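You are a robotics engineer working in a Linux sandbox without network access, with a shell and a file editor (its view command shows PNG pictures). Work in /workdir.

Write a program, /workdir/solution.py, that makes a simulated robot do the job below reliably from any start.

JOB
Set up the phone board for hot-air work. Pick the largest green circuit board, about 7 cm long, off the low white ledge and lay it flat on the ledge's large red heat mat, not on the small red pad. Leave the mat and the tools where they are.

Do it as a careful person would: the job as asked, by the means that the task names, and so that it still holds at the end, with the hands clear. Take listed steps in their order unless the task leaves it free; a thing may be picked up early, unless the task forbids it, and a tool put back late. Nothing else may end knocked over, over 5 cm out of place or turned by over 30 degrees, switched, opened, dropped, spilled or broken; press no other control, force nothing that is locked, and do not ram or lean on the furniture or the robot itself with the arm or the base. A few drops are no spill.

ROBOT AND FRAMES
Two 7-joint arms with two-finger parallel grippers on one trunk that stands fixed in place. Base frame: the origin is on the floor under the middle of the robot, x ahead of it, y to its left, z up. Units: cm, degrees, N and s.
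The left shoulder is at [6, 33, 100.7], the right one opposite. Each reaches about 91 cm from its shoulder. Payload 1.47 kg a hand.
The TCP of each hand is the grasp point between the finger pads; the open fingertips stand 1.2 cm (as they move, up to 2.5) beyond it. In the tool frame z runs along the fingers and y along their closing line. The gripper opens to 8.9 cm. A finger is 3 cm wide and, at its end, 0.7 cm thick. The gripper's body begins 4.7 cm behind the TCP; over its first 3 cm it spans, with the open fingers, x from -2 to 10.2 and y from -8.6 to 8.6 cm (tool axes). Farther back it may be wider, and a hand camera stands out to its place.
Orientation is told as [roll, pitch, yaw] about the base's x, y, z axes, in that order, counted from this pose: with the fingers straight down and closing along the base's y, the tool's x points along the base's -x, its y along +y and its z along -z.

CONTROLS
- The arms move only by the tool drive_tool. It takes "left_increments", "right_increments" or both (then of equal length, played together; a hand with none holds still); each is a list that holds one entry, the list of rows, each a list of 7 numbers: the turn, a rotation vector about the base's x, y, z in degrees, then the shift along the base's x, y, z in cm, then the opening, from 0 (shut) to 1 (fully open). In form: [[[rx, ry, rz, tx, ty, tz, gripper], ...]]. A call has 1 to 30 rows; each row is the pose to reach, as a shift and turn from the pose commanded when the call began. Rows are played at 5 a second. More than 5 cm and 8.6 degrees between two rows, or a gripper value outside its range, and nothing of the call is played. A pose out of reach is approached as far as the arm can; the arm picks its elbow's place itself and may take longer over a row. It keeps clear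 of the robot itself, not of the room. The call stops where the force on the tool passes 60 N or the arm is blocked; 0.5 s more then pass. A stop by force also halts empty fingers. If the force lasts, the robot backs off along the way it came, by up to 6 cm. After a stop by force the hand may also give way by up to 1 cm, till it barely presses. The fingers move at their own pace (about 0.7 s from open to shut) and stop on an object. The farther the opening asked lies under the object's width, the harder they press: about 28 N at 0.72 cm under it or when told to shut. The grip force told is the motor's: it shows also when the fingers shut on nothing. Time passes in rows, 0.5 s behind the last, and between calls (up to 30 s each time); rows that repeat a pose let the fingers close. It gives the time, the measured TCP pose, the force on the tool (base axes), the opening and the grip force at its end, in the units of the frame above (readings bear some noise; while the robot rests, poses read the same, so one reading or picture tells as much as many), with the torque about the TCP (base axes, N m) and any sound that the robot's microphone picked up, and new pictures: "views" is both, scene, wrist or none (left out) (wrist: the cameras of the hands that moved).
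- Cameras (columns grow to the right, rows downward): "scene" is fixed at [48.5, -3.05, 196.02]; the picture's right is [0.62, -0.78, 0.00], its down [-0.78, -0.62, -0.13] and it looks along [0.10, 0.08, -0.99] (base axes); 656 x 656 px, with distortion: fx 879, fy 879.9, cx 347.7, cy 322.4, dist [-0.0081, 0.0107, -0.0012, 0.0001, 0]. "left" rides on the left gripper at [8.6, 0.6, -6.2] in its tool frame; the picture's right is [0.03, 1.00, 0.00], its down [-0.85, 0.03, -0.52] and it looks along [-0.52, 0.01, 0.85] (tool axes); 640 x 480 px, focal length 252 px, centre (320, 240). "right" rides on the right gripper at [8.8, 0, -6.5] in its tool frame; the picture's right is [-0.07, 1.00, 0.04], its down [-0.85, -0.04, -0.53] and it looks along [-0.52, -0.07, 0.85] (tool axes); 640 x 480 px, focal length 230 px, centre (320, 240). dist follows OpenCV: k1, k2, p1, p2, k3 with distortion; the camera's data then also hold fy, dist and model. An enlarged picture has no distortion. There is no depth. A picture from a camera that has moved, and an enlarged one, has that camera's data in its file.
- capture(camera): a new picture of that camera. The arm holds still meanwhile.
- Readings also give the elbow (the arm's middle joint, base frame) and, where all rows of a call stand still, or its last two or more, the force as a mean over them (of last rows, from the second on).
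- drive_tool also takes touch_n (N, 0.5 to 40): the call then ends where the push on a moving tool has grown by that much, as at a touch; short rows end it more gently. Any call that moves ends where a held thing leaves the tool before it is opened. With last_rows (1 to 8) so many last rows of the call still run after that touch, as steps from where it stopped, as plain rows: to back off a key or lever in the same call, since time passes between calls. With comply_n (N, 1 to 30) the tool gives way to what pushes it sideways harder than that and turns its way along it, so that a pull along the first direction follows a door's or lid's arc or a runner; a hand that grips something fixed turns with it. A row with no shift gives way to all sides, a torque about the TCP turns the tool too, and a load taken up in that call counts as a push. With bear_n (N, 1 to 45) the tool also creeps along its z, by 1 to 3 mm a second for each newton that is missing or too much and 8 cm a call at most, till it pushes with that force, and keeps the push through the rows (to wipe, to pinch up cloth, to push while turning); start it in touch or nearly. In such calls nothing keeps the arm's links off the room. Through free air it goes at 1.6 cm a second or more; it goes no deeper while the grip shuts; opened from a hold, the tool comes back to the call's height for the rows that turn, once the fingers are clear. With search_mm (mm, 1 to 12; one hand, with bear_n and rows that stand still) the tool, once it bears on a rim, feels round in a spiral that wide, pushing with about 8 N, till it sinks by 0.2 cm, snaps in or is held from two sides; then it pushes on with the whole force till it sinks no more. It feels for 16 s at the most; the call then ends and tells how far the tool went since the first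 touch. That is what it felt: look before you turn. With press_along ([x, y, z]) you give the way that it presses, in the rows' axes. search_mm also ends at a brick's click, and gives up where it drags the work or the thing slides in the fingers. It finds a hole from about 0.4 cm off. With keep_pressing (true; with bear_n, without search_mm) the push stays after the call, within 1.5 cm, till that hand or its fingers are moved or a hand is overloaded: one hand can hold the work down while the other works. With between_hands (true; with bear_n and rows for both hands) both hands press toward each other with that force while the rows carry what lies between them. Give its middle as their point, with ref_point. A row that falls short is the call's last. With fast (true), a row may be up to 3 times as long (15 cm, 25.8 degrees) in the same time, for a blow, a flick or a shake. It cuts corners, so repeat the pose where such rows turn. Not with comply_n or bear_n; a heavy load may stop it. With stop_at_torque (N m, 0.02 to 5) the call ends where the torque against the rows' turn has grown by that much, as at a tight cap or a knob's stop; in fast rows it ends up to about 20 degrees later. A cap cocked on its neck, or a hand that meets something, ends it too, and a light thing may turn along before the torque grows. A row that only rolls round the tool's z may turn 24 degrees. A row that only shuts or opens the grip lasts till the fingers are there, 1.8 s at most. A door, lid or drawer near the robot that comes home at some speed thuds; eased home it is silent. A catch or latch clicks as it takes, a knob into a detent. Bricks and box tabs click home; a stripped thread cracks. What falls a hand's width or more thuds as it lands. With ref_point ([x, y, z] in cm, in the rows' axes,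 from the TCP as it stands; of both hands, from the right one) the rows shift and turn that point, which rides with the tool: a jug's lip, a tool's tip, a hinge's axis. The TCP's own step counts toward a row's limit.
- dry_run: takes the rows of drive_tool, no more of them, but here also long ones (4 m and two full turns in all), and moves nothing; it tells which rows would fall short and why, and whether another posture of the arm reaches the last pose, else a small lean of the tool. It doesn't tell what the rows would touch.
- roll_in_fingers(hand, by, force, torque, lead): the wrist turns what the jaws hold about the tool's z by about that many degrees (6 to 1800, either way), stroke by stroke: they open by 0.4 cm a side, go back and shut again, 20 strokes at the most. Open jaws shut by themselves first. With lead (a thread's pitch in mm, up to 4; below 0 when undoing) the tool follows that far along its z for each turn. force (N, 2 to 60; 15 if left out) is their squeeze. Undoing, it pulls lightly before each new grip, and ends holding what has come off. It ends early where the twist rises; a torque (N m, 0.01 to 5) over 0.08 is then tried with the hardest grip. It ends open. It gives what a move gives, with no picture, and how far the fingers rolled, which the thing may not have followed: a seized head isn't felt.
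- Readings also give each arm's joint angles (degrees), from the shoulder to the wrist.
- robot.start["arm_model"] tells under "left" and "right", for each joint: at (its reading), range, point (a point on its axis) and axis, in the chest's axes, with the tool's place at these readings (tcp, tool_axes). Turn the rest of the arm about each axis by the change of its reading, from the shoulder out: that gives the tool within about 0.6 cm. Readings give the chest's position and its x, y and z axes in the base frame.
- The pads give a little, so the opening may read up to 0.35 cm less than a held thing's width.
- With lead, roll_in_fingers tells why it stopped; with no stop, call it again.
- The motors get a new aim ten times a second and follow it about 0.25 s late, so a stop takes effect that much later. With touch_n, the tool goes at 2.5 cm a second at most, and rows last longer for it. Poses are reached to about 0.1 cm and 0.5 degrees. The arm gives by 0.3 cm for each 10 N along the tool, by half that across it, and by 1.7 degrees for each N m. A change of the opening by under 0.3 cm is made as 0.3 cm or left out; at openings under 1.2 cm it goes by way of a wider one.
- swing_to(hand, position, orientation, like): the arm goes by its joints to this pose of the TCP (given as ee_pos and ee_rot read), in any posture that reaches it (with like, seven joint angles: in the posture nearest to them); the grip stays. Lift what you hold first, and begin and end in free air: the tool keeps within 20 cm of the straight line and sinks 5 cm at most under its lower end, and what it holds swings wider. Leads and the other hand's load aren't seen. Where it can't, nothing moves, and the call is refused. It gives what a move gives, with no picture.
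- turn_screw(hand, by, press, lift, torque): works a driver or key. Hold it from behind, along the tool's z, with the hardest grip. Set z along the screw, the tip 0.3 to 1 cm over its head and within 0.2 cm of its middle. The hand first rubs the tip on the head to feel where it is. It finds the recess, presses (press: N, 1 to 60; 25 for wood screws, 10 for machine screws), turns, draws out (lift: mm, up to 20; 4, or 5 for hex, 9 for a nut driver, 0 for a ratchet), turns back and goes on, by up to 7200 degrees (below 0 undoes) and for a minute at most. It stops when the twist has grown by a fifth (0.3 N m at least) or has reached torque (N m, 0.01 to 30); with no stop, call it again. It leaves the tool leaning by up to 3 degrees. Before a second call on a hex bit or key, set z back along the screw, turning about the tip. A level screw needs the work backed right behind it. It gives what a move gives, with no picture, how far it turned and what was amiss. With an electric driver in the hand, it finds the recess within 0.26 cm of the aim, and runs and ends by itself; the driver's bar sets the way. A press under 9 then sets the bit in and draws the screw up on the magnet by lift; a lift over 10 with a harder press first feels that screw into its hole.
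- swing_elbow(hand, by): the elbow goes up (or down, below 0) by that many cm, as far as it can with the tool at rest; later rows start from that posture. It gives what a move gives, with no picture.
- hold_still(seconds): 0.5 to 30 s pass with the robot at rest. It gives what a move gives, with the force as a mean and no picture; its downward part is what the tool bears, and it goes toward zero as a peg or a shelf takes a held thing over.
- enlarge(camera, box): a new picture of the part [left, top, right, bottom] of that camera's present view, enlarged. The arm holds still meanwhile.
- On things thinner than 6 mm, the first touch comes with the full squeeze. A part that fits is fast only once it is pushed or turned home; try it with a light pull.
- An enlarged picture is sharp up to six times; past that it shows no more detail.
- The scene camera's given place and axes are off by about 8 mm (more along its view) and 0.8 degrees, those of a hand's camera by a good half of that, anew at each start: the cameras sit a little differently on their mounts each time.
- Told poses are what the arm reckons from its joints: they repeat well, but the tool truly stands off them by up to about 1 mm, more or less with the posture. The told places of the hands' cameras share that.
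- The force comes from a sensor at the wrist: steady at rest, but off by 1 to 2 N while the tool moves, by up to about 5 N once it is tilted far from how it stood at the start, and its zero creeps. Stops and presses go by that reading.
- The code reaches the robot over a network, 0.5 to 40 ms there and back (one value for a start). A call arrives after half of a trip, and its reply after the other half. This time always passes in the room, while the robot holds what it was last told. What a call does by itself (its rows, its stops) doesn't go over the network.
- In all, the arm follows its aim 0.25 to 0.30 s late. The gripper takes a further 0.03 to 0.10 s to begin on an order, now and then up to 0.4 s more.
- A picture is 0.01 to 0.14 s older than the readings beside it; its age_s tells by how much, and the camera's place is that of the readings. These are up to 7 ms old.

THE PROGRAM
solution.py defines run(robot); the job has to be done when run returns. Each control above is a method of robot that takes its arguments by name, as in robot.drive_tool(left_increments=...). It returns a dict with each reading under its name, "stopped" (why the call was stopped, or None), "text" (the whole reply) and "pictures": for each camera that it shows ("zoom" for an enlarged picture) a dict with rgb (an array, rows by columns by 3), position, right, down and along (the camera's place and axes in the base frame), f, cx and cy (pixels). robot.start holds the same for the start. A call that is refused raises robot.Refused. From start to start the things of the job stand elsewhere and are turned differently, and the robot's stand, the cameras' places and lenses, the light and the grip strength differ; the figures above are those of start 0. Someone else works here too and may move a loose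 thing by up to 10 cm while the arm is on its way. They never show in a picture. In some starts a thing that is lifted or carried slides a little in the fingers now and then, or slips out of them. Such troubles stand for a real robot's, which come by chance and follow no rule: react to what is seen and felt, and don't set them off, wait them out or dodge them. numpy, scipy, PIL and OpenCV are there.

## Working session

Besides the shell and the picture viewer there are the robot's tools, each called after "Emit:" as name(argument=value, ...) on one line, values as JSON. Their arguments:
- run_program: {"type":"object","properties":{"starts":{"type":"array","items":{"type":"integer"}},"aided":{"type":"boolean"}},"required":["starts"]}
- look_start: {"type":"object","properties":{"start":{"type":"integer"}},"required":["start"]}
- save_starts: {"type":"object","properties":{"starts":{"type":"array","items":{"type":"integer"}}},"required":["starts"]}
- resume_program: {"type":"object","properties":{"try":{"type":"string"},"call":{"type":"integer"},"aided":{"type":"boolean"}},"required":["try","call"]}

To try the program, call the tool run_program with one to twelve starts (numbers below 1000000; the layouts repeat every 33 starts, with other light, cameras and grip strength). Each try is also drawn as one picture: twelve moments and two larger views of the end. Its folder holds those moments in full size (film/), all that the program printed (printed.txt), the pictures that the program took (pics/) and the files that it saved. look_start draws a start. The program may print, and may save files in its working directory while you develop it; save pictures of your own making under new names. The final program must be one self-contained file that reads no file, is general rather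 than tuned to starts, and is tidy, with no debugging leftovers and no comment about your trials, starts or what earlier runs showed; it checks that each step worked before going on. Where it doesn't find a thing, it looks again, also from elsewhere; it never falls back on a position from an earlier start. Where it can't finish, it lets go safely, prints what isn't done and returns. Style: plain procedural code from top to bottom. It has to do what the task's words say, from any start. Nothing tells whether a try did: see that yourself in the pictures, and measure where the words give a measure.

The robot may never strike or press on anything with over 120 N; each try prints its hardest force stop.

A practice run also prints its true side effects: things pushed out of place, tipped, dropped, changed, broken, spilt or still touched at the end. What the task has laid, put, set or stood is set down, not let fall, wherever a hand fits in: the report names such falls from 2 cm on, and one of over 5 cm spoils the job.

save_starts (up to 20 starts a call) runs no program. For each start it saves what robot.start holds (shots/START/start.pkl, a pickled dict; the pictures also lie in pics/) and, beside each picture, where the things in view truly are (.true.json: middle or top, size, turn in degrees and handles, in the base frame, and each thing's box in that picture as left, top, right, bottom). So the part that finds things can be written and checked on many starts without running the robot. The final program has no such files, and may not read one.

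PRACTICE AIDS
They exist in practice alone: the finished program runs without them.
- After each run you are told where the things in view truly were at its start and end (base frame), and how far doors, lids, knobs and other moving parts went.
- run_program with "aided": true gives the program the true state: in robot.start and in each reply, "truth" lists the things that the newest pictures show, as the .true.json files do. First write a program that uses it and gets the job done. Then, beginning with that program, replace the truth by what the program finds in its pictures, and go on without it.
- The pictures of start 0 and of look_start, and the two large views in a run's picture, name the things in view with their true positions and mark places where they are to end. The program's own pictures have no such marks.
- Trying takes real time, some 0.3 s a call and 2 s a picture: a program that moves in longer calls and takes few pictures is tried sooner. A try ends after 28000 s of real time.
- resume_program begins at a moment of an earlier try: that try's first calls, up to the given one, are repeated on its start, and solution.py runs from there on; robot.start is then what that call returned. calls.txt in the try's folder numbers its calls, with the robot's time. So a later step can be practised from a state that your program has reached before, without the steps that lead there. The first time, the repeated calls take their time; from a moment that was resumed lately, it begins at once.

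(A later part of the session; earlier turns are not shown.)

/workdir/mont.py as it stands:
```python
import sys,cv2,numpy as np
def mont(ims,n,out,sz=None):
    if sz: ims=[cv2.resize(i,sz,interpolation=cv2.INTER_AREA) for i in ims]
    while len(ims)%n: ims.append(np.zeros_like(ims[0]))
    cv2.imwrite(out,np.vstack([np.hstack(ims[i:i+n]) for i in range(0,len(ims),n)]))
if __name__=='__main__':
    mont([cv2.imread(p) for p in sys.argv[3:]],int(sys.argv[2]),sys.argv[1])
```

```bash
cd /workdir && cat src/5_plan.py src/6_act.py
```

```text
# ---------------------------------------------------------------- choosing stances

def ledge_spots(job):
    return grid(np.arange(3, job.bench - 2, 1.0), np.arange(*job.ends, 1.0)).reshape(-1, 3)


def board_points(spots, yaw):
    """Points all over a board that lies at each of these spots."""
    x, y = BOARD_OUTLINE.max(0)
    return spots[..., None, :] + box_points((-x, x), (-y, y), (0, 0), 1.0) @ about_z(yaw).T


def leeway(job, hand, spots, angles, opening, limit=1.5):
    """What a hand at each spot has to spare in reach, wrist turn and room, up to a limit."""
    spare = spare_reach(job, hand, spots, angles)
    twist = abs(wrap(angles[0] + angles[2] - bearing(job, hand, spots[:, 0], spots[:, 1])))
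    least = np.min([(spare - 1.5) / 3, np.maximum((44 - spare) / 8, 0.1), (130 - twist) / 30], 0)
    least = np.minimum(least, np.minimum(limit, (115 - abs(angles[0])) / 15))
    parts = [box_points(*box, 1.2) for box in hand_boxes(opening)] + [box_points(*box, 4.0) for box in UPPER_HAND]
    possible = least > 0
    points = spots[possible, None] + (np.vstack(parts) - CORNER) @ hand_axes(*angles).T
    for distance, low, high in job.obstacles:
        gap = np.maximum(np.maximum(low - SKIM - points[..., 2], points[..., 2] - high), 0)
        least[possible] = np.minimum(least[possible], np.hypot(value_at(distance, points), gap).min(-1) - 0.5)
    return least


def best_of(spots, angles, spare, merit):
    """The best of the spots with something to spare, as a list of at most one (score, stance)."""
    score = np.where(spare > 0, spare + merit, -np.inf)
    return [(score.max(), np.array([*spots[score.argmax()], *angles]))] if (spare > 0).any() else []


def ranked(options):
    return [option[1] for option in sorted(options, key=lambda option: -option[0])[:12]]


def look_stances(job, hand, eye, leans):
    """Stances that bring the hand's camera to this place, or as near to it as the arm allows."""
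    eyes = eye + np.arange(0, 0.5, 0.03)[:, None] * (shoulder(job, hand) - eye) * [1, 1, 0]
    options = []
    for lean in leans:
        for heading in range(-75, 76, 15):
            angles = (heading, lean, 0)
            spots = eyes - hand_axes(*angles) @ ([8.7, 0.0, -6.3] - CORNER)
            merit = -0.5 * np.linalg.norm(eyes - eye, axis=1) - 0.01 * abs(heading) - 0.02 * abs(lean - leans[0])
            options += best_of(spots, angles, leeway(job, hand, spots, angles, FULL_OPEN), merit)
    return ranked(options)


def pinch_stances(job, hand, board, best_lean):
    """Stances with the pads on either side of the board's long edges."""
    shifts = np.array([0, -0.5, 0.5, -1, 1])
    spots = [*board[:2], 0] + shifts[:, None] * about_z(board[2])[:, 0]
    options = []
    for heading in wrap(board[2] + np.array([0, 180])):
        for lean in (24, 28, 32, 36):
            spare = leeway(job, hand, spots, (heading, lean, 0), STRADDLE, 0.6)
            options += best_of(spots, (heading, lean, 0), spare, -0.3 * abs(shifts) - 0.03 * abs(lean - best_lean))
    return ranked(options)


def laying_stances(job, hand, pinch):
    """Stances that lay the board well inside the mat or, from the far hand, where the near one gets it."""
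    spots = ledge_spots(job)
    options = []
    for heading in range(-90, 91, 10):
        angles = (heading, pinch[4], 0)
        if hand == job.near_hand:
            depth = value_at(job.mat_depth, spots) - MAT_MARGIN
            room = value_at(job.mat_room, board_points(spots, heading)).min(-1) - 0.8
            spare, merit = np.minimum(np.minimum(room, depth), 1.5), 0.4 * depth
        else:
            room = value_at(job.bare_room, board_points(spots, heading)).min(-1) - 1.0
            spare = leeway(job, job.near_hand, spots, (heading, 28, 0), STRADDLE, np.minimum(room, 1.8)) - 0.3
            merit = -0.02 * np.linalg.norm(spots - pinch[:3], axis=1)
        spare = leeway(job, hand, spots, angles, STRADDLE, spare)
        options += best_of(spots, angles, spare, merit - 0.004 * abs(heading - pinch[3]))
    return ranked(options)


def carrying_way(job, start, goal):
    """The held board's way: over the ledge throughout, and only as high as the tools demand."""
    ends = [stance * [1, 1, 0, 1, 1, 1] for stance in (start, goal)]
    lane = [np.array([LANE, *end[1:]]) for end in ends if np.linalg.norm(goal[:2] - start[:2]) > 8]
    way = [ends[0], *lane, ends[1]]
    passed = np.vstack([np.linspace(*leg, 50) for leg in zip(way, way[1:])])
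    height = SKIM + (TOOL_HEIGHT if value_at(job.from_things, passed).min() < 5.5 else PAD_HEIGHT)
    return [raised(stance, height) for stance in way]


def slide_shift(job, board):
    """The shortest clear shift to a place where the board can be pinched, or None."""
    spots, middle = ledge_spots(job), np.array([*board[:2], 0])
    on_mat = value_at(job.mat_depth, middle) > 2
    room = value_at(job.mat_room if on_mat else job.bare_room, board_points(spots, board[2])).min(-1) - 0.8
    spare = np.max([leeway(job, hand, spots, (wrap(board[2] + half), 28, 0), STRADDLE, np.minimum(room, 1.5))
                    for hand in HANDS for half in (0, 180)], 0)
    blocked = ((job.from_things == 0) | (job.from_red == 0) & ~on_mat) & ~under_board(board, 0.3)
    swept = board_points(np.linspace(middle, spots, 10), board[2])
    length = np.linalg.norm(spots - middle, axis=1)
    merit = -0.12 * length - 40 * value_at(blocked, swept).mean((0, 2))
    goals = ranked(best_of(spots, (), np.where(length > 2, spare, 0), merit))
    return goals[0] - middle if goals else None


def slide_stances(job, hand, board, shift):
    """Stances with the nearly shut fingers on the board's top, as near its middle as they get."""
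    local = box_points((-2.7, 2.7), (-1.5, 1.5), (0, 0), 0.4)
    spots = [*board[:2], 0.2] + local @ about_z(board[2]).T
    options = []
    for heading in range(-60, 61, 15):
        for lean in (35, 45, 55):
            angles = (heading, lean, 0)
            spare = leeway(job, hand, spots + shift, angles, 1.4, leeway(job, hand, spots, angles, 1.4, 0.4))
            merit = -0.5 * np.linalg.norm(local, axis=1) - 0.002 * abs(heading) - 0.005 * abs(lean - 45)
            options += best_of(spots, angles, spare, merit)
    return ranked(options)


# ---------------------------------------------------------------- looking

def make_room(job, hand, places):
    """Take the other hand out of this arm's way to these places."""
    idle = OTHER[hand]
    swept = np.vstack([np.linspace(shoulder(job, hand)[:2], place[:2], 20) for place in places])
    now = stance_now(job, idle)
    if np.linalg.norm(swept - now[:2], axis=1).min() > 30 and now[2] > TRAVEL:
        return
    options = []
    for heading in range(-80, 81, 10):
        spots = shoulder(job, idle) * [1, 1, 0] + np.outer([44, 50, 56, 62], about_z(heading)[:, 0]) + [0, 0, 20]
        apart = np.linalg.norm(swept - spots[:, None, :2], axis=-1).min(1)
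        merit = 0.3 * np.minimum(apart, 36) - 0.02 * np.linalg.norm(spots - now[:3], axis=1)
        options += best_of(spots, (heading, 10, 0), leeway(job, idle, spots, (heading, 10, 0), FULL_OPEN), merit)
    go_to_first(job, idle, ranked(options))


def go_to_first(job, hand, stances):
    """Take an empty hand to the first of these stances that it gets to; gives whether there was one."""
    return any(can_follow(job, hand, free_way(job, hand, stance)) and travel(job, hand, stance, FULL_OPEN)
               for stance in stances)


def spot_board(job, shots):
    """The board as the best of these pictures shows it, or None; the map is brought up to date."""
    for slant in (2.0, 1.25):
        for shot in shots:
            map_ground(job, shot, slant)
    read_map(job)
    score, board = max((board_in(job, shot) for shot in shots), key=lambda found: found[0])
    if score < 0.45:
        return None
    covered = under_board(board, 0.6) & (job.ground != UNSEEN)
    nearest = ndimage.distance_transform_edt(covered | np.isin(job.ground, (UNSEEN, THING)), return_indices=True)[1]
    job.ground[covered] = job.ground[tuple(nearest)][covered]
    read_map(job)
    return board


def survey(job, height):
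    """Measure and map the ledge from two places with each hand; gives the board if it shows."""
    pairs = []
    for hand in HANDS:
        pair = []
        for b in (12, 29):
            eye = np.array([8, SIDE[hand] * b, height])
            make_room(job, hand, [eye])
            go_to_first(job, hand, look_stances(job, hand, eye, (20, 10, 30, 40)))
            pair.append(take_shot(job, hand))
        job.offset[hand] = camera_offset(pair + [job.first_shots[hand]])
        pairs.append(pair)
    shots = pairs[0] + pairs[1]
    fit_height(job, pairs)
    fit_front_edge(job, shots, np.arange(-6, 6.1, 0.25), 5, 0.2)
    fit_bounds(job, shots)
    job.ground = np.full((len(DEEP), len(ALONG)), UNSEEN)
    board = spot_board(job, shots)
    mat = grid(DEEP, ALONG)[job.mat_depth > 0].mean(0)
    job.near_hand = min(HANDS, key=lambda hand: np.linalg.norm(mat - shoulder(job, hand)))
    return board


def search(job, near):
    """Look for the board from above and, lower down, under the bench; nearest to this b first."""
    for b in [near] + sorted(np.linspace(job.ends[0] + 10, job.ends[1] - 14, 4), key=lambda b: abs(b - near)):
        for a, height, leans in ((7, 24, (20, 10, 30, 40)), (-5, 17, (55, 45, 35))):
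            eye = np.array([a, min(b, job.ends[1] - 10), height])
            hand = min(HANDS, key=lambda hand: abs(np.linalg.norm((eye - shoulder(job, hand))[:2]) - 58))
            make_room(job, hand, [eye])
            go_to_first(job, hand, look_stances(job, hand, eye, leans))
            board = spot_board(job, [take_shot(job, hand)])
            if board is not None:
                return board
    raise GiveUp("the board isn't to be seen on the ledge")


def lies_on_mat(job, board):
    """Whether the board is well inside the mat's edges and rests on no tool."""
    middle = np.array([*board[:2], 0])
    points = board_points(middle, board[2])
    return (value_at(job.mat_depth, middle) > MAT_MARGIN - 0.3 and value_at(job.mat_depth, points).min() > 0
            and value_at(job.from_things, points).min() > 0.8)


# ---------------------------------------------------------------- handling the board

def touch_down(job, hand):
    """Lower the hand till it touches; gives whether it did."""
    stance = stance_now(job, hand)
    return bool(move(job, hand, [raised(stance, -min(stance[2] + 1.2, 5))], step=0.2, touch_n=3))


def come_down(job, hand, stance):
    """Bring the fingers in from their hover and down to a touch; gives whether nothing was in the way."""
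    return not move(job, hand, [raised(stance, SKIM)], step=0.5, touch_n=5) and touch_down(job, hand)


def draw_back(job, hand):
    stance = stance_now(job, hand)
    move(job, hand, [raised(stance, SKIM), drawn_back(stance)], step=0.7)


def let_go(job, hand):
    """Set down what the hand holds, open it and draw it back."""
    if holds(job, hand):
        touch_down(job, hand)
    drive(job, hand, [[0] * 6 + [opening] for opening in (BOARD_WIDTH + 0.5, STRADDLE, STRADDLE)])
    draw_back(job, hand)


def pinch(job, hand):
    """Bear on the ground and close in steps, a little farther each time, till the pads hold lightly."""
    openings = [BOARD_WIDTH + 1.05] * 3
    for grip in BOARD_WIDTH - 0.03 * np.arange(1, 12):
        openings += [grip + 0.7] * 3 + [grip + 0.35] * 3 + [grip] * 5
        stopped = drive(job, hand, [[0] * 6 + [opening] for opening in openings], bear_n=6, press_along=[0, 0, -1])
        width = job.read[hand + "_gripper_width"]
        if not stopped and job.read[hand + "_grasp_force"] > 3.5 and abs(width - BOARD_WIDTH + 0.15) < 0.1:
            job.opening[hand] = min(grip, width - 0.01)  # asked for more, the jaws would open again
            return True
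        if width < BOARD_WIDTH - 0.17 and not stopped:  # a pad has ridden up over the rim
            return False
        openings = []
    return False


def carry(job, hand, way):
    """Take the held board through these stances; gives whether it is still held at their end."""
    return not move(job, hand, way[:1], step=0.4) and not move(job, hand, way[1:], step=2.0) and holds(job, hand)


def first_way(job, hand, start, lead):
    """The best way to lay the board from this stance that the arm can follow, or None."""
    ways = (carrying_way(job, start, goal) for goal in laying_stances(job, hand, start))
    return next((way for way in ways if can_follow(job, hand, lead + way + [raised(way[-1], -way[-1][2])])), None)


def pick_and_lay(job, hand, stance):
    """From a hover over the board: pinch it, carry it, look at the place again and set it down."""
    way = first_way(job, hand, stance, [stance])
    if way is None:
        raise GiveUp("the %s hand reaches no clear place to lay the board" % hand)
    if come_down(job, hand, stance) and pinch(job, hand) and carry(job, hand, way) and hand == job.near_hand:
        map_ground(job, take_shot(job, hand))
        read_map(job)
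        if not lies_on_mat(job, way[-1][[0, 1, 3]]):
            carry(job, hand, first_way(job, hand, way[-1], []) or [])
    let_go(job, hand)


def slide(job, hand, stance, shift):
    """From a hover over the board: bear on its top and draw it along."""
    if come_down(job, hand, stance):
        for part in [shift / 2] * 2:
            shifts = np.linspace(0, about_z(job.turn) @ part, min(int(np.linalg.norm(part) / 0.3) + 2, 27))
            rows = [[0, 0, 0, *step, job.opening[hand]] for step in [shifts[0]] * 2 + list(shifts)]
            if drive(job, hand, rows, bear_n=4, press_along=[0, 0, -1]):
                break
    draw_back(job, hand)


def hover_at(job, hand, stances, opening, places):
    """Hover before the first of these stances that the arm gets to; gives that stance, or None."""
    if stances:
        make_room(job, hand, places + stances[:1])
    for stance in stances:
        way = free_way(job, hand, drawn_back(stance)) + [stance]
        if can_follow(job, hand, way) and travel(job, hand, drawn_back(stance), opening):
            return stance
    return None


def approach(job, board, misses):
    """Bring a hand over the board. Gives the hand, its stance and, where it has to slide the board, the shift."""
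    hands = (job.near_hand, OTHER[job.near_hand])
    for hand in hands if misses % 4 < 3 else ():
        stances = pinch_stances(job, hand, board, (28, 32, 24)[misses % 4])
        goals = laying_stances(job, hand, stances[0]) if stances else []
        stance = hover_at(job, hand, stances, STRADDLE, goals[:1]) if goals else None
        if stance is not None:
            return hand, stance, None
    shift = slide_shift(job, board)
    for hand in hands if shift is not None else ():
        stance = hover_at(job, hand, slide_stances(job, hand, board, shift), 1.4, [])
        if stance is not None:
            return hand, stance, shift
    raise GiveUp("neither hand gets at the board where it lies")


# ---------------------------------------------------------------- the job

def lay_board_on_mat(job):
    pictures = job.robot.start["pictures"]
    job.first_shots = {hand: shot_of(job, hand, pictures[hand]) for hand in HANDS}
    fit_front_edge(job, [pictures["scene"], *job.first_shots.values()], np.arange(-70.0, 71, 2), 30, 0.5)
    for hand in HANDS:
        ready_hand(job, hand)
    try:
        board = survey(job, 26)
    except GiveUp:
        board = survey(job, 36)

    misses, last_b = 0, 0.0
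    for _ in range(30):
        if board is None:
            board = search(job, last_b)
        last_b = board[1]
        if lies_on_mat(job, board):
            eye = np.array([LANE, min(last_b, job.ends[1] - 10), 28])
            go_to_first(job, job.near_hand, look_stances(job, job.near_hand, eye, (20, 10, 30, 40)))
            board = spot_board(job, [take_shot(job, job.near_hand)])
            if board is not None and lies_on_mat(job, board):
                return
            continue

        hand, stance, shift = approach(job, board, misses)
        aimed_at, board = board, spot_board(job, [take_shot(job, hand)])
        if board is None and shift is not None:
            board = aimed_at
        if board is None:
            continue
        off = np.array([*(board - aimed_at)[:2], 0, wrap(2 * (board[2] - aimed_at[2])) / 2, 0, 0])
        if np.linalg.norm(off[:2]) > 0.6 or abs(off[3]) > 7:
            continue

        if shift is None:
            pick_and_lay(job, hand, stance + off)
        else:
            slide(job, hand, stance, shift)
        board = spot_board(job, [take_shot(job, hand)])
        moved = board is None or np.linalg.norm((board - aimed_at)[:2]) > 1.5
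        misses = 0 if moved else misses + 1
    raise GiveUp("the board kept slipping from the fingers")


def run(robot):
    job = SimpleNamespace(robot=robot, read=dict(robot.start), turn=0.0, origin=np.array([55.0, 0.0, LEDGE_GUESS]),
                          offset={hand: np.zeros(3) for hand in HANDS}, opening=dict.fromkeys(HANDS, FULL_OPEN),
                          obstacles=[])
    try:
        lay_board_on_mat(job)
        print("The board lies flat on the large red mat.")
    except (GiveUp, robot.Refused) as reason:
        print("Not done: the board isn't laid on the mat, because %s." % reason)
        for hand in HANDS:
            if to_ledge(job, tool_pose(job, hand)[0])[2] < TRAVEL:
                let_go(job, hand)
```

```bash
cd /workdir && cat build.sh trace.py && sh build.sh && cat pl.py && cat dbg.py
```

```text
cd /workdir; cat src/[1-6]*.py > sol.py; if [ "$1" = final ]; then cp sol.py solution.py; else cat sol.py trace.py $1 > solution.py; fi; python -m pyflakes sol.py 2>/dev/null; python -c "import sol"


import pickle as _pk, time as _tm
_L=[]; _S=[]
def _f(x):
    if isinstance(x,np.ndarray): return str(np.round(x,1).tolist()) if x.size<8 else 'arr'
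    if isinstance(x,(float,np.floating)): return '%.2f'%x
    if isinstance(x,tuple): return '('+' '.join(map(_f,x))+')'
    if isinstance(x,list): return '[%d]'%len(x)+(_f(x[-1]) if x else '')
    if isinstance(x,(dict,SimpleNamespace)): return ''
    return str(x)[:70]
def _w(n):
    f=globals()[n]
    def g(*a,**k):
        t=_tm.process_time(); r=f(*a,**k); job=a[0]; ex=''
        globals()['_J']=job
        if n=='take_shot': _S.append(r); return r
        if n in ('can_follow','travel') and r or n=='lies_on_mat' and not r: return r
        if n=='board_in' and not hasattr(job,'near_hand'): return r
        if n=='drive':
            if not r and 'bear_n' not in k: return r
            ex='w %.2f/%.2f f %.1f at %s F %s'%(job.opening[a[1]],job.read[a[1]+'_gripper_width'],job.read[a[1]+'_grasp_force'],np.round(stance_now(job,a[1])[:3],2).tolist(),np.round(job.read[a[1]+'_force'])); a=a[:2]; r0=r and r[r.find('(')+11:][:28]
        if n=='carry': ex='f %.1f'%job.read[a[1]+'_grasp_force']
        if n=='travel': ex='elbow %s'%np.round(to_ledge(job,job.read[a[1]+'_elbow']))
        if n=='board_in': ex='shot %d'%(len(_S)-1)
        if n=='survey': ex='z %.2f turn %.1f ends %s bench %.1f'%(job.origin[2],job.turn,job.ends,job.bench)
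        _L.append('%5.1f %s %s -> %s %s'%(job.read['time'],n,' '.join(map(_f,a[1:])),_f(r0 if n=='drive' else r),ex)); return r
    globals()[n]=g
for _n in 'take_shot can_follow drive travel board_in survey search lies_on_mat pinch carry approach slide_shift'.split(): _w(_n)
_run=run
def run(robot):
    try: _run(robot)
    finally:
        open('log.txt','w').write('\n'.join(_L)+'\n')
        d={k:v for k,v in vars(_J).items() if k!='robot'}
        _pk.dump(dict(job=d,shots=_S),open('data.pkl','wb'))
import re,sys
for f in sys.argv[1:]:
    print(f); o=[]
    for l in open(f+'/log.txt'):
        m=re.search(r'drive (\w+) -> (.*) w ([\d.]+)/([\d.]+) f ([\d.]+) at \[.*, (.*)\] F',l)
        if m and 3<float(m[3])<4.5: o.append('%s/%s:%.0f@%s%s'%(m[3],m[4],float(m[5]),m[6][-3:],'' if m[2]=='None' else '!'))
        if 'approach' in l: o=[]; ln=re.search(r'\((\w+) \[(.*?)\]',l); ln=ln[1][0]+ln[2].split(',')[4]
        if ' pinch ' in l: print(' ',ln,*o,l.split()[-1]); o=[]
        if ' carry ' in l and 'False' in l: print('    lost',*o)
import pickle,sys
from sol import *
from mont import mont
def load(r):
    D=pickle.load(open(f'runs/{r}/data.pkl','rb')); return SimpleNamespace(**D['job']),D['shots']
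if __name__=='__main__':
    ims=[]
    for a in sys.argv[1:]:
        r,i=a.split(':'); job,S=load(r); x=S[int(i)]
        sc,p=board_in(job,x); print(a,round(float(sc),2),p.round(1))
        im=x['rgb'][...,::-1].copy(); m=unhidden(dict(x,position=x['position']+x['axes']@job.offset[x['hand']]))
        cv2.drawContours(im,cv2.findContours(1-m,cv2.RETR_LIST,cv2.CHAIN_APPROX_NONE)[0],-1,(0,255,0),1)
        n=np.arange(-9,9,.075); c,s=ledge_view(job,x,grid(p[0]+n,p[1]+n,.2))
        t=(c*(.3+.7*s[...,None]))[::-1,::-1,::-1].astype(np.uint8); d=cv2.cvtColor(np.uint8(255*darkness(c,s,.075)*~reddish(c,s))[::-1,::-1],cv2.COLOR_GRAY2BGR)
        ims.append(np.hstack([im,np.vstack([t,d])]))
    mont(ims,2,'m1.png')
```

Emit:
run_program(starts=[0,1,4,5,6,9])

```text
start 0: the program ran to its end; ended at 60 s after 33 calls; force stops 0; side effects: none; picture: runs/016_start0/film.png
truly, at the start (base frame, cm): donor board middle [70.2, -11.5, 72.3], turned 21.0 degrees; worn heat mat top [70.2, 24.8, 72.3], turned -84.0 degrees; precision screwdriver middle [70.1, 0.1, 73.0], turned -145.0 degrees; clear wrapper film middle [77.7, -3.7, 72.3], its own corners [[73.7, -1.3, 72.8], [75.8, -7.9, 72.1], [81.7, -6.0, 72.1], [79.6, 0.5, 72.9]], 100% lying open; warmer dial middle [86.7, -8.0, 82.7], turned to 0.0 degrees (shut 0.0, open 270.0); opened phone middle [82.2, -0.3, 78.0], turned -84.0 degrees; warmer power switch middle [86.8, -3.5, 82.8], turned to -0.0 degrees (shut 0.0, open 24.0); red laminating pad middle [77.5, 4.9, 72.4], turned -63.0 degrees; old toothbrush middle [73.5, 17.8, 73.0], turned -121.0 degrees; blue port board middle [82.1, 22.9, 77.9], turned -28.0 degrees; UV curing lamp middle [91.8, -30.7, 82.0], turned -84.0 degrees;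 SIM reader flex cable middle [83.1, 20.0, 78.0], turned 49.0 degrees; charger power switch middle [98.6, -15.9, 79.5], turned to -0.0 degrees (shut 0.0, open 24.0); screen warmer middle [98.0, -1.6, 82.9], turned -84.0 degrees
truly, at the end (base frame, cm): donor board middle [70.3, 28.6, 72.5], turned 17.0 degrees; worn heat mat top [70.2, 24.8, 72.3], turned -84.0 degrees; old toothbrush middle [73.5, 17.8, 73.0], turned -121.0 degrees; blue port board middle [82.1, 22.9, 77.9], turned -28.0 degrees; SIM reader flex cable middle [83.1, 20.0, 78.0], turned 49.0 degrees; camera bracket middle [88.2, 33.9, 78.1], turned -68.0 degrees; buzzer module middle [84.5, 44.1, 78.2], turned -69.0 degrees; display label card middle [89.8, 18.2, 77.9], turned -16.0 degrees; headphone jack board middle [84.7, 47.4, 77.9], turned -33.0 degrees; used paper wipe middle [90.7, 37.6, 78.0], its own corners [[87.9, 40.1, 77.9], [90.7, 33.9, 77.9], [93.5, 35.1, 77.9], [90.7, 41.4, 77.9]], 100% lying open; red laminating pad middle [77.5, 4.9, 72.4], turned -63.0 degrees; black SIM tray middle [92.4, 21.8, 78.0], turned 3.0 degrees; precision screwdriver middle [70.1, 0.1, 73.0], turned -145.0 degrees; blue SIM tray middle [94.1, 24.9, 78.0], turned -7.0 degrees; steel connector bracket middle [91.4, 41.9, 78.0], turned 12.0 degrees; side key board middle [88.1, 47.2, 77.9], turned -51.0 degrees
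truly, parts that move: warmer dial turns from 0 (shut) to 270 (open) degrees: 0 at the start, 0 to 0 on the way, 0 at the end; warmer power switch turns from 0 (shut) to 24 (open) degrees: -0 at the start, -0 to -0 on the way, -0 at the end; charger power switch turns from 0 (shut) to 24 (open) degrees: -0 at the start, -0 to -0 on the way, -0 at the end
The board lies flat on the large red mat.

start 1: the program ran to its end; ended at 129 s after 71 calls; force stops 0; side effects: none; picture: runs/016_start1/film.png
truly, at the start (base frame, cm): donor board middle [57.5, -5.2, 73.1], turned -1.0 degrees; worn heat mat top [59.3, 35.5, 73.1], turned -90.0 degrees; warmer dial middle [75.7, 0.3, 83.5], turned to 0.0 degrees (shut 0.0, open 270.0); warmer power switch middle [75.9, 4.8, 83.6], turned to -0.0 degrees (shut 0.0, open 24.0); UV curing lamp middle [80.4, -22.5, 82.8], turned -85.0 degrees; opened phone middle [71.3, 8.1, 78.8], turned -85.0 degrees; blue port board middle [71.6, 31.3, 78.7], turned -29.0 degrees; old toothbrush middle [61.9, 28.2, 73.8], turned -127.0 degrees; clear wrapper film middle [66.7, 4.8, 73.1], its own corners [[62.8, 7.2, 73.6], [64.8, 0.5, 72.9], [70.7, 2.3, 72.9], [68.7, 8.9, 73.7]], 100% lying open; charger power switch middle [87.5, -7.7, 80.3], turned to -0.0 degrees (shut 0.0, open 24.0); SIM reader flex cable middle [72.4, 28.4, 79.4], turned 46.0 degrees; precision screwdriver middle [59.2, 8.7, 73.8], turned -146.0 degrees; camera bracket middle [77.8, 42.1, 78.9], turned -69.0 degrees; screen warmer middle [87.1, 6.5, 83.7], turned -85.0 degrees; light sensor board middle [80.3, 40.0, 78.7], turned -55.0 degrees; scratched circuit board middle [81.0, -35.1, 78.5], turned -97.0 degrees
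truly, at the end (base frame, cm): donor board middle [59.7, 39.0, 73.3], turned -6.0 degrees; worn heat mat top [59.3, 35.5, 73.1], turned -90.0 degrees; old toothbrush middle [61.9, 28.2, 73.8], turned -127.0 degrees; blue port board middle [71.6, 31.3, 78.7], turned -29.0 degrees; SIM reader flex cable middle [72.4, 28.4, 79.4], turned 46.0 degrees; camera bracket middle [77.8, 42.1, 78.9], turned -69.0 degrees; light sensor board middle [80.3, 40.0, 78.7], turned -55.0 degrees; used paper wipe middle [80.4, 45.9, 78.8], its own corners [[77.7, 48.4, 78.7], [80.4, 42.1, 78.7], [83.2, 43.3, 78.7], [80.5, 49.6, 78.7]], 100% lying open; display label card middle [79.2, 26.4, 78.7], turned -17.0 degrees; black SIM tray middle [81.8, 30.0, 78.8], turned 2.0 degrees; cracked screen glass middle [79.9, 53.9, 79.3], turned 15.0 degrees; red laminating pad middle [66.7, 13.4, 73.2], turned -64.0 degrees; blue SIM tray middle [83.6, 33.1, 78.8], turned -8.0 degrees; silicone repair mat middle [84.5, 40.2, 78.6], turned -85.0 degrees; precision screwdriver middle [59.2, 8.7, 73.8], turned -146.0 degrees; antenna flex cable middle [85.9, 42.6, 78.7], turned -26.0 degrees
truly, parts that move: warmer dial turns from 0 (shut) to 270 (open) degrees: 0 at the start, 0 to 0 on the way, 0 at the end; warmer power switch turns from 0 (shut) to 24 (open) degrees: -0 at the start, -0 to -0 on the way, -0 at the end; charger power switch turns from 0 (shut) to 24 (open) degrees: -0 at the start, -0 to -0 on the way, -0 at the end
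The board lies flat on the large red mat.

start 4: the program ran to its end; ended at 62 s after 35 calls; force stops 0; side effects: none; picture: runs/016_start4/film.png
truly, at the start (base frame, cm): donor board middle [52.5, -11.8, 72.7], turned -12.0 degrees; worn heat mat top [53.4, 26.1, 72.8], turned -94.0 degrees; warmer dial middle [70.1, -6.9, 83.1], turned to 0.0 degrees (shut 0.0, open 270.0); opened phone middle [65.5, -3.4, 78.5], turned -84.0 degrees; warmer power switch middle [70.4, -2.4, 83.2], turned to -0.0 degrees (shut 0.0, open 24.0); precision screwdriver middle [53.8, 1.8, 73.5], turned -147.0 degrees; clear wrapper film middle [61.2, -2.3, 72.8], its own corners [[57.3, 0.2, 73.2], [59.2, -6.4, 72.6], [65.2, -4.8, 72.6], [63.3, 1.9, 73.3]], 100% lying open; red laminating pad middle [61.4, 6.5, 72.8], turned -65.0 degrees; old toothbrush middle [55.5, 18.7, 73.5], turned -131.0 degrees; screen warmer middle [81.7, -1.0, 83.3], turned -86.0 degrees; UV start key middle [74.1, -33.6, 87.0], slid to -0.0 (shut 0.0, open 0.2); UV curing lamp middle [74.3, -29.8, 82.4], turned -86.0 degrees; charger power switch middle [81.7, -15.2, 79.9], turned to -0.0 degrees (shut 0.0, open 24.0); blue port board middle [66.7, 24.2, 78.4], turned -30.0 degrees; SIM reader flex cable middle [67.7, 21.1, 78.4], turned 44.0 degrees; cell charger middle [87.5, -16.4, 80.0], turned -86.0 degrees
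truly, at the end (base frame, cm): donor board middle [53.9, 32.1, 72.9], turned -36.0 degrees; worn heat mat top [53.4, 26.1, 72.8], turned -94.0 degrees; scratched circuit board middle [71.6, -42.5, 78.2], turned -78.0 degrees; old toothbrush middle [55.5, 18.7, 73.5], turned -131.0 degrees; phone back cover middle [76.2, -48.6, 79.5], turned -90.0 degrees; keypad phone middle [76.2, -48.6, 78.7], turned -90.0 degrees; SIM reader flex cable middle [67.7, 21.1, 78.4], turned 44.0 degrees; UV curing lamp middle [74.3, -29.8, 82.4], turned -86.0 degrees; display label card middle [74.2, 19.2, 78.4], turned -18.0 degrees; red laminating pad middle [61.4, 6.5, 72.8], turned -65.0 degrees; precision screwdriver middle [53.8, 1.8, 73.5], turned -147.0 degrees; silicone repair mat middle [79.7, 32.8, 78.3], turned -86.0 degrees; clear wrapper film middle [61.2, -2.3, 72.8], its own corners [[57.3, 0.2, 73.2], [59.2, -6.4, 72.6], [65.2, -4.8, 72.6], [63.3, 1.9, 73.3]], 100% lying open; opened phone middle [65.5, -3.4, 78.5], turned -84.0 degrees; warmer power switch middle [70.4, -2.4, 83.2], turned to -0.0 degrees (shut 0.0, open 24.0)
truly, parts that move: warmer dial turns from 0 (shut) to 270 (open) degrees: 0 at the start, 0 to 0 on the way, 0 at the end; warmer power switch turns from 0 (shut) to 24 (open) degrees: -0 at the start, -0 to -0 on the way, -0 at the end; UV start key slides from 0 (shut) to 2 (open) mm: -0 at the start, -0 to -0 on the way, -0 at the end; charger power switch turns from 0 (shut) to 24 (open) degrees: -0 at the start, -0 to -0 on the way, -0 at the end
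The board lies flat on the large red mat.

start 5: the program ran to its end; ended at 33 s after 71 calls; force stops 0; side effects: none; picture: runs/016_start5/film.png
truly, at the start (base frame, cm): donor board middle [57.4, -14.3, 71.9], turned 10.0 degrees; worn heat mat top [63.0, 21.1, 71.9], turned -92.0 degrees; precision screwdriver middle [59.5, -3.4, 72.6], turned -153.0 degrees; warmer dial middle [74.8, -13.7, 82.3], turned to 0.0 degrees (shut 0.0, open 270.0); clear wrapper film middle [66.4, -8.2, 72.0], its own corners [[62.8, -5.3, 72.5], [64.0, -12.1, 71.7], [70.1, -11.1, 71.7], [68.9, -4.2, 72.5]], 100% lying open; opened phone middle [71.4, -5.4, 77.6], turned -92.0 degrees; warmer power switch middle [75.5, -9.2, 82.4], turned to -0.0 degrees (shut 0.0, open 24.0); red laminating pad middle [67.4, 0.4, 72.0], turned -71.0 degrees; old toothbrush middle [65.3, 13.7, 72.6], turned -129.0 degrees; screen warmer middle [86.9, -8.9, 82.5], turned -92.0 degrees; UV start key middle [76.1, -40.7, 86.2], slid to -0.0 (shut 0.0, open 0.2); UV curing lamp middle [76.7, -36.9, 81.6], turned -92.0 degrees; charger power switch middle [85.5, -23.1, 79.1], turned to -0.0 degrees (shut 0.0, open 24.0); SIM reader flex cable middle [75.1, 14.4, 77.5], turned 37.0 degrees; blue port board middle [74.5, 17.6, 77.5], turned -36.0 degrees; display label card middle [81.5, 11.8, 77.5], turned -24.0 degrees
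truly, at the end (base frame, cm): donor board middle [57.4, -14.3, 71.9], turned 10.0 degrees; worn heat mat top [63.0, 21.1, 71.9], turned -92.0 degrees; UV start key middle [76.1, -40.7, 86.2], slid to -0.0 (shut 0.0, open 0.2); scratched circuit board middle [74.0, -48.9, 77.3], turned -95.0 degrees; phone back cover middle [78.0, -56.5, 78.6], turned -92.0 degrees; keypad phone middle [78.0, -56.5, 77.8], turned -92.0 degrees; UV curing lamp middle [76.7, -36.9, 81.6], turned -92.0 degrees; phone's torch key middle [81.5, -59.1, 77.9], slid to -0.0 (shut 0.0, open 0.2); cracked screen middle [78.7, -64.5, 77.9], turned -92.0 degrees; cracked smartphone middle [78.7, -64.5, 77.5], turned -92.0 degrees; job sticker middle [82.7, -64.6, 78.1], turned -82.0 degrees; new phone cell middle [88.9, -47.4, 77.5], turned 27.0 degrees; precision screwdriver middle [59.5, -3.4, 72.6], turned -153.0 degrees; UV lamp cord middle [95.0, -33.1, 78.4]; cell charger middle [91.1, -24.9, 79.2], turned -92.0 degrees; warmer dial middle [74.8, -13.7, 82.3], turned to 0.0 degrees (shut 0.0, open 270.0)
truly, parts that move: warmer dial turns from 0 (shut) to 270 (open) degrees: 0 at the start, 0 to 0 on the way, 0 at the end; warmer power switch turns from 0 (shut) to 24 (open) degrees: -0 at the start, -0 to -0 on the way, -0 at the end; UV start key slides from 0 (shut) to 2 (open) mm: -0 at the start, -0 to -0 on the way, -0 at the end; charger power switch turns from 0 (shut) to 24 (open) degrees: -0 at the start, -0 to -0 on the way, -0 at the end; button drawer slides from 0 (shut) to 90 (open) mm: 0 at the start, 0 to 0 on the way, 0 at the end; bracket drawer slides from 0 (shut) to 90 (open) mm: 0 at the start, 0 to 0 on the way, 0 at the end; phone's torch key slides from 0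 (shut) to 2 (open) mm: -0 at the start, -0 to -0 on the way, -0 at the end
Not done: the board isn't laid on the mat, because the large red mat isn't in sight.

start 6: the program ran to its end; ended at 58 s after 33 calls; force stops 0; side effects: none; picture: runs/016_start6/film.png
truly, at the start (base frame, cm): donor board middle [67.1, -14.7, 72.4], turned -9.0 degrees; worn heat mat top [74.6, 19.4, 72.5], turned -96.0 degrees; precision screwdriver middle [69.5, -4.7, 73.2], turned -157.0 degrees; warmer dial middle [84.1, -16.1, 82.8], turned to 0.0 degrees (shut 0.0, open 270.0); opened phone middle [80.6, -9.2, 78.2], turned -96.0 degrees; clear wrapper film middle [76.1, -10.0, 72.5], its own corners [[72.7, -6.9, 73.0], [73.4, -13.8, 72.3], [79.6, -13.1, 72.3], [78.8, -6.2, 73.1]], 100% lying open; warmer power switch middle [85.1, -11.7, 82.9], turned to -0.0 degrees (shut 0.0, open 24.0); old toothbrush middle [76.4, 11.9, 73.2], turned -133.0 degrees; UV curing lamp middle [84.4, -39.3, 82.1], turned -96.0 degrees; blue port board middle [85.9, 15.1, 78.1], turned -40.0 degrees; red laminating pad middle [77.7, -1.5, 72.5], turned -75.0 degrees; SIM reader flex cable middle [86.3, 11.8, 78.1], turned 28.0 degrees; charger power switch middle [94.1, -26.2, 79.6], turned to -0.0 degrees (shut 0.0, open 24.0); scratched circuit board middle [81.3, -51.7, 77.9], turned -98.0 degrees; screen warmer middle [96.5, -12.1, 83.0], turned -96.0 degrees; display label card middle [92.5, 8.9, 78.1], turned -28.0 degrees
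truly, at the end (base frame, cm): donor board middle [75.3, 23.3, 72.7], turned -6.0 degrees; worn heat mat top [74.6, 19.4, 72.5], turned -96.0 degrees; UV start key middle [83.5, -43.1, 86.7], slid to -0.0 (shut 0.0, open 0.2); scratched circuit board middle [81.3, -51.7, 77.9], turned -98.0 degrees; old toothbrush middle [76.4, 11.9, 73.2], turned -133.0 degrees; blue port board middle [85.9, 15.1, 78.1], turned -40.0 degrees; phone back cover middle [84.4, -58.9, 79.2], turned -96.0 degrees; keypad phone middle [84.4, -58.9, 78.4], turned -96.0 degrees; UV curing lamp middle [84.4, -39.3, 82.1], turned -96.0 degrees; SIM reader flex cable middle [86.3, 11.8, 78.1], turned 28.0 degrees; cracked screen middle [84.6, -67.0, 78.5], turned -96.0 degrees; cracked smartphone middle [84.6, -67.0, 78.0], turned -96.0 degrees; camera bracket middle [94.1, 24.6, 78.3], turned -80.0 degrees; buzzer module middle [92.5, 35.4, 78.3], turned -81.0 degrees; display label card middle [92.5, 8.9, 78.1], turned -28.0 degrees; headphone jack board middle [93.4, 38.6, 78.1], turned -45.0 degrees
truly, parts that move: warmer dial turns from 0 (shut) to 270 (open) degrees: 0 at the start, 0 to 0 on the way, 0 at the end; warmer power switch turns from 0 (shut) to 24 (open) degrees: -0 at the start, -0 to -0 on the way, -0 at the end; charger power switch turns from 0 (shut) to 24 (open) degrees: -0 at the start, -0 to -0 on the way, -0 at the end; UV start key slides from 0 (shut) to 2 (open) mm: -0 at the start, -0 to -0 on the way, -0 at the end
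The board lies flat on the large red mat.

start 9: the program ran to its end; ended at 101 s after 53 calls; force stops 0; side effects: none; picture: runs/016_start9/film.png
truly, at the start (base frame, cm): donor board middle [64.8, -5.6, 72.8], turned -5.0 degrees; worn heat mat top [65.8, 28.7, 72.8], turned -99.0 degrees; precision screwdriver middle [65.8, 4.3, 73.6], turned -147.0 degrees; old toothbrush middle [67.2, 21.1, 73.5], turned -137.0 degrees; clear wrapper film middle [73.2, 0.2, 72.9], its own corners [[69.3, 2.7, 73.3], [71.1, -4.0, 72.7], [77.1, -2.3, 72.7], [75.2, 4.3, 73.3]], 100% lying open; warmer dial middle [82.1, -4.5, 83.2], turned to 0.0 degrees (shut 0.0, open 270.0); opened phone middle [77.9, 3.4, 78.6], turned -86.0 degrees; warmer power switch middle [82.4, 0.1, 83.3], turned to -0.0 degrees (shut 0.0, open 24.0); blue port board middle [78.6, 26.6, 78.5], turned -30.0 degrees; red laminating pad middle [73.3, 8.9, 72.9], turned -65.0 degrees; SIM reader flex cable middle [79.3, 23.7, 79.2], turned 45.0 degrees
truly, at the end (base frame, cm): donor board middle [66.7, 31.3, 73.0], turned -6.0 degrees; worn heat mat top [65.9, 28.7, 72.8], turned -99.0 degrees; old toothbrush middle [67.2, 21.1, 73.5], turned -137.0 degrees; blue port board middle [78.6, 26.6, 78.5], turned -30.0 degrees; SIM reader flex cable middle [79.3, 23.7, 79.2], turned 45.0 degrees; camera bracket middle [85.1, 37.3, 78.7], turned -70.0 degrees; buzzer module middle [81.8, 47.7, 78.7], turned -71.0 degrees; display label card middle [86.2, 21.6, 78.5], turned -18.0 degrees; red laminating pad middle [73.3, 8.9, 72.9], turned -65.0 degrees; precision screwdriver middle [65.8, 4.3, 73.6], turned -147.0 degrees; black SIM tray middle [88.8, 25.1, 78.5],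 turned 1.0 degrees; used paper wipe middle [87.8, 41.0, 78.5], its own corners [[85.1, 43.6, 78.5], [87.7, 37.2, 78.5], [90.5, 38.4, 78.5], [87.9, 44.8, 78.5]], 100% lying open; opened phone middle [77.9, 3.4, 78.6], turned -86.0 degrees; silicone repair mat middle [91.7, 35.3, 78.4], turned -86.0 degrees; cracked screen glass middle [87.4, 49.1, 79.0], turned 14.0 degrees; screen protector pack middle [93.9, 31.9, 78.9], turned -31.0 degrees
truly, parts that move: warmer dial turns from 0 (shut) to 270 (open) degrees: 0 at the start, 0 to 0 on the way, 0 at the end; warmer power switch turns from 0 (shut) to 24 (open) degrees: -0 at the start, -0 to -0 on the way, -0 at the end
The board lies flat on the large red mat.
```

```bash
cd /workdir && grep -v ' drive ' runs/016_start5/log.txt | cut -c1-150 | head -60; python pl.py runs/016_start{0,1,4,6,9}; cat runs/016_start5/calls.txt | cut -c1-150 | head -80
```

```text
 22.0 can_follow right [3][1.4, -12.0, 14.4, 0.0, 20.0, 0.0] -> False 
 22.0 can_follow right [3][1.6, -10.3, 14.4, -15.0, 20.0, 0.0] -> False 
 22.0 can_follow right [3][3.5, -12.0, 13.4, 0.0, 30.0, 0.0] -> False 
 22.0 can_follow right [3][3.6, -10.8, 13.4, -15.0, 30.0, 0.0] -> False 
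 22.0 can_follow right [3][3.6, -13.2, 13.4, 15.0, 30.0, 0.0] -> False 
 22.0 can_follow right [3][5.7, -12.0, 12.8, 0.0, 40.0, 0.0] -> False 
 22.0 can_follow right [3][4.1, -9.7, 13.4, -30.0, 30.0, 0.0] -> False 
 22.0 can_follow right [3][4.1, -14.3, 13.4, 30.0, 30.0, 0.0] -> False 
 22.0 can_follow right [3][5.8, -11.4, 12.8, -15.0, 40.0, 0.0] -> False 
 22.0 can_follow right [3][5.8, -12.6, 12.8, 15.0, 40.0, 0.0] -> False 
 22.0 can_follow right [3][4.8, -8.8, 13.4, -45.0, 30.0, 0.0] -> False 
 22.0 can_follow right [3][6.0, -10.9, 12.8, -30.0, 40.0, 0.0] -> False 
 22.0 can_follow right [3][1.6, -30.7, 14.4, 15.0, 20.0, 0.0] -> False 
 22.0 can_follow right [3][1.4, -29.0, 14.4, 0.0, 20.0, 0.0] -> False 
 22.0 can_follow right [3][3.6, -30.2, 13.4, 15.0, 30.0, 0.0] -> False 
 22.0 can_follow right [3][-0.3, -31.2, 15.7, 15.0, 10.0, 0.0] -> False 
 22.0 can_follow right [3][1.6, -27.3, 14.4, -15.0, 20.0, 0.0] -> False 
 22.0 can_follow right [3][5.8, -29.6, 12.8, 15.0, 40.0, 0.0] -> False 
 22.0 can_follow right [3][-0.5, -29.0, 15.7, 0.0, 10.0, 0.0] -> False 
 22.0 can_follow right [3][3.5, -29.0, 13.4, 0.0, 30.0, 0.0] -> False 
 22.0 can_follow right [3][2.3, -32.3, 14.4, 30.0, 20.0, 0.0] -> False 
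 22.0 can_follow right [3][2.3, -25.7, 14.4, -30.0, 20.0, 0.0] -> False 
 22.0 can_follow right [3][4.1, -31.3, 13.4, 30.0, 30.0, 0.0] -> False 
 22.0 can_follow right [3][6.0, -30.1, 12.8, 30.0, 40.0, 0.0] -> False 
 22.0 can_follow left [3][1.4, 12.0, 24.4, 0.0, 20.0, 0.0] -> False 
 30.8 can_follow right [3][3.5, -12.0, 23.4, 0.0, 30.0, 0.0] -> False 
 30.8 can_follow right [3][2.3, -8.7, 24.4, -30.0, 20.0, 0.0] -> False 
 30.8 can_follow right [3][3.6, -10.8, 23.4, -15.0, 30.0, 0.0] -> False 
 30.8 can_follow right [3][1.6, -10.3, 24.4, -15.0, 20.0, 0.0] -> False 
 30.8 can_follow right [3][3.3, -7.3, 24.4, -45.0, 20.0, 0.0] -> False 
 30.8 can_follow right [3][5.7, -12.0, 22.8, 0.0, 40.0, 0.0] -> False 
 30.8 can_follow right [3][5.8, -12.6, 22.8, 15.0, 40.0, 0.0] -> False 
 30.8 can_follow right [3][4.7, -6.3, 24.4, -60.0, 20.0, 0.0] -> False 
 30.8 can_follow right [3][4.1, -9.7, 23.4, -30.0, 30.0, 0.0] -> False 
 30.8 can_follow right [3][3.6, -13.2, 23.4, 15.0, 30.0, 0.0] -> False 
 30.8 can_follow right [3][5.8, -11.4, 22.8, -15.0, 40.0, 0.0] -> False 
 30.8 can_follow right [3][4.8, -8.8, 23.4, -45.0, 30.0, 0.0] -> False 
 30.8 can_follow right [3][1.4, -29.0, 24.4, 0.0, 20.0, 0.0] -> False 
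 30.8 can_follow right [3][3.5, -29.0, 23.4, 0.0, 30.0, 0.0] -> False 
 30.8 can_follow right [3][1.6, -27.3, 24.4, -15.0, 20.0, 0.0] -> False 
 30.8 can_follow right [3][-0.3, -26.8, 25.7, -15.0, 10.0, 0.0] -> False 
 30.8 can_follow right [3][-0.5, -29.0, 25.7, 0.0, 10.0, 0.0] -> False 
 30.8 can_follow right [3][5.7, -29.0, 22.8, 0.0, 40.0, 0.0] -> False 
 30.8 can_follow right [3][3.6, -27.8, 23.4, -15.0, 30.0, 0.0] -> False 
 30.8 can_follow right [3][1.6, -30.7, 24.4, 15.0, 20.0, 0.0] -> False 
 30.8 can_follow right [3][0.6, -24.7, 25.7, -30.0, 10.0, 0.0] -> False 
 30.8 can_follow right [3][3.6, -30.2, 23.4, 15.0, 30.0, 0.0] -> False 
 30.8 can_follow right [3][2.3, -25.7, 24.4, -30.0, 20.0, 0.0] -> False 
 30.8 can_follow right [3][5.8, -29.6, 22.8, 15.0, 40.0, 0.0] -> False 
runs/016_start0
  l 36.0 4.27/4.14:5@.09 True
runs/016_start1
  l 28.0 4.27/4.12:7@0.0 True
    lost
  l 28.0 4.27/4.03:9@.01 False
  l 32.0 4.27/4.19:0@.01 4.24/4.25:0@.02 4.21/4.16:6@.01 True
runs/016_start4
  l 28.0 4.27/4.16:4@0.0 True
runs/016_start6
  l 28.0 4.27/4.16:5@.07 True
runs/016_start9
  l 28.0 4.27/4.37:0@.01 4.24/4.16:10@.03 True
    lost
  l 28.0 4.27/4.16:7@.02 True
1 4.4 s swing_to
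2 7.9 s swing_to
3 8.0 s dry_run
4 10.2 s drive_tool
5 10.2 s dry_run
6 14.4 s drive_tool
7 14.5 s capture
8 14.5 s dry_run
9 19.5 s drive_tool
10 19.6 s dry_run
11 22.0 s drive_tool
12 22.0 s capture
13 23.1 s dry_run
14 23.1 s dry_run
15 23.1 s dry_run
16 23.2 s dry_run
17 23.2 s dry_run
18 23.2 s dry_run
19 23.3 s dry_run
20 23.3 s dry_run
21 23.3 s dry_run
22 23.4 s dry_run
23 23.4 s dry_run
24 23.4 s dry_run
25 23.5 s capture
26 23.6 s dry_run
27 23.6 s dry_run
28 23.6 s dry_run
29 23.7 s dry_run
30 23.7 s dry_run
31 23.7 s dry_run
32 23.8 s dry_run
33 23.8 s dry_run
34 23.8 s dry_run
35 23.9 s dry_run
36 23.9 s dry_run
37 23.9 s dry_run
38 24.0 s capture
39 25.7 s dry_run
40 25.7 s dry_run
41 28.3 s drive_tool
42 28.4 s capture
43 28.4 s dry_run
44 30.8 s drive_tool
45 30.9 s capture
46 31.9 s dry_run
47 31.9 s dry_run
48 31.9 s dry_run
49 32.0 s dry_run
50 32.0 s dry_run
51 32.0 s dry_run
52 32.1 s dry_run
53 32.1 s dry_run
54 32.2 s dry_run
55 32.2 s dry_run
56 32.2 s dry_run
57 32.3 s dry_run
58 32.3 s capture
59 32.4 s dry_run
60 32.4 s dry_run
61 32.5 s dry_run
62 32.5 s dry_run
63 32.5 s dry_run
64 32.6 s dry_run
65 32.6 s dry_run
66 32.6 s dry_run
67 32.7 s dry_run
68 32.7 s dry_run
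69 32.7 s dry_run
70 32.8 s dry_run
71 32.8 s capture
```

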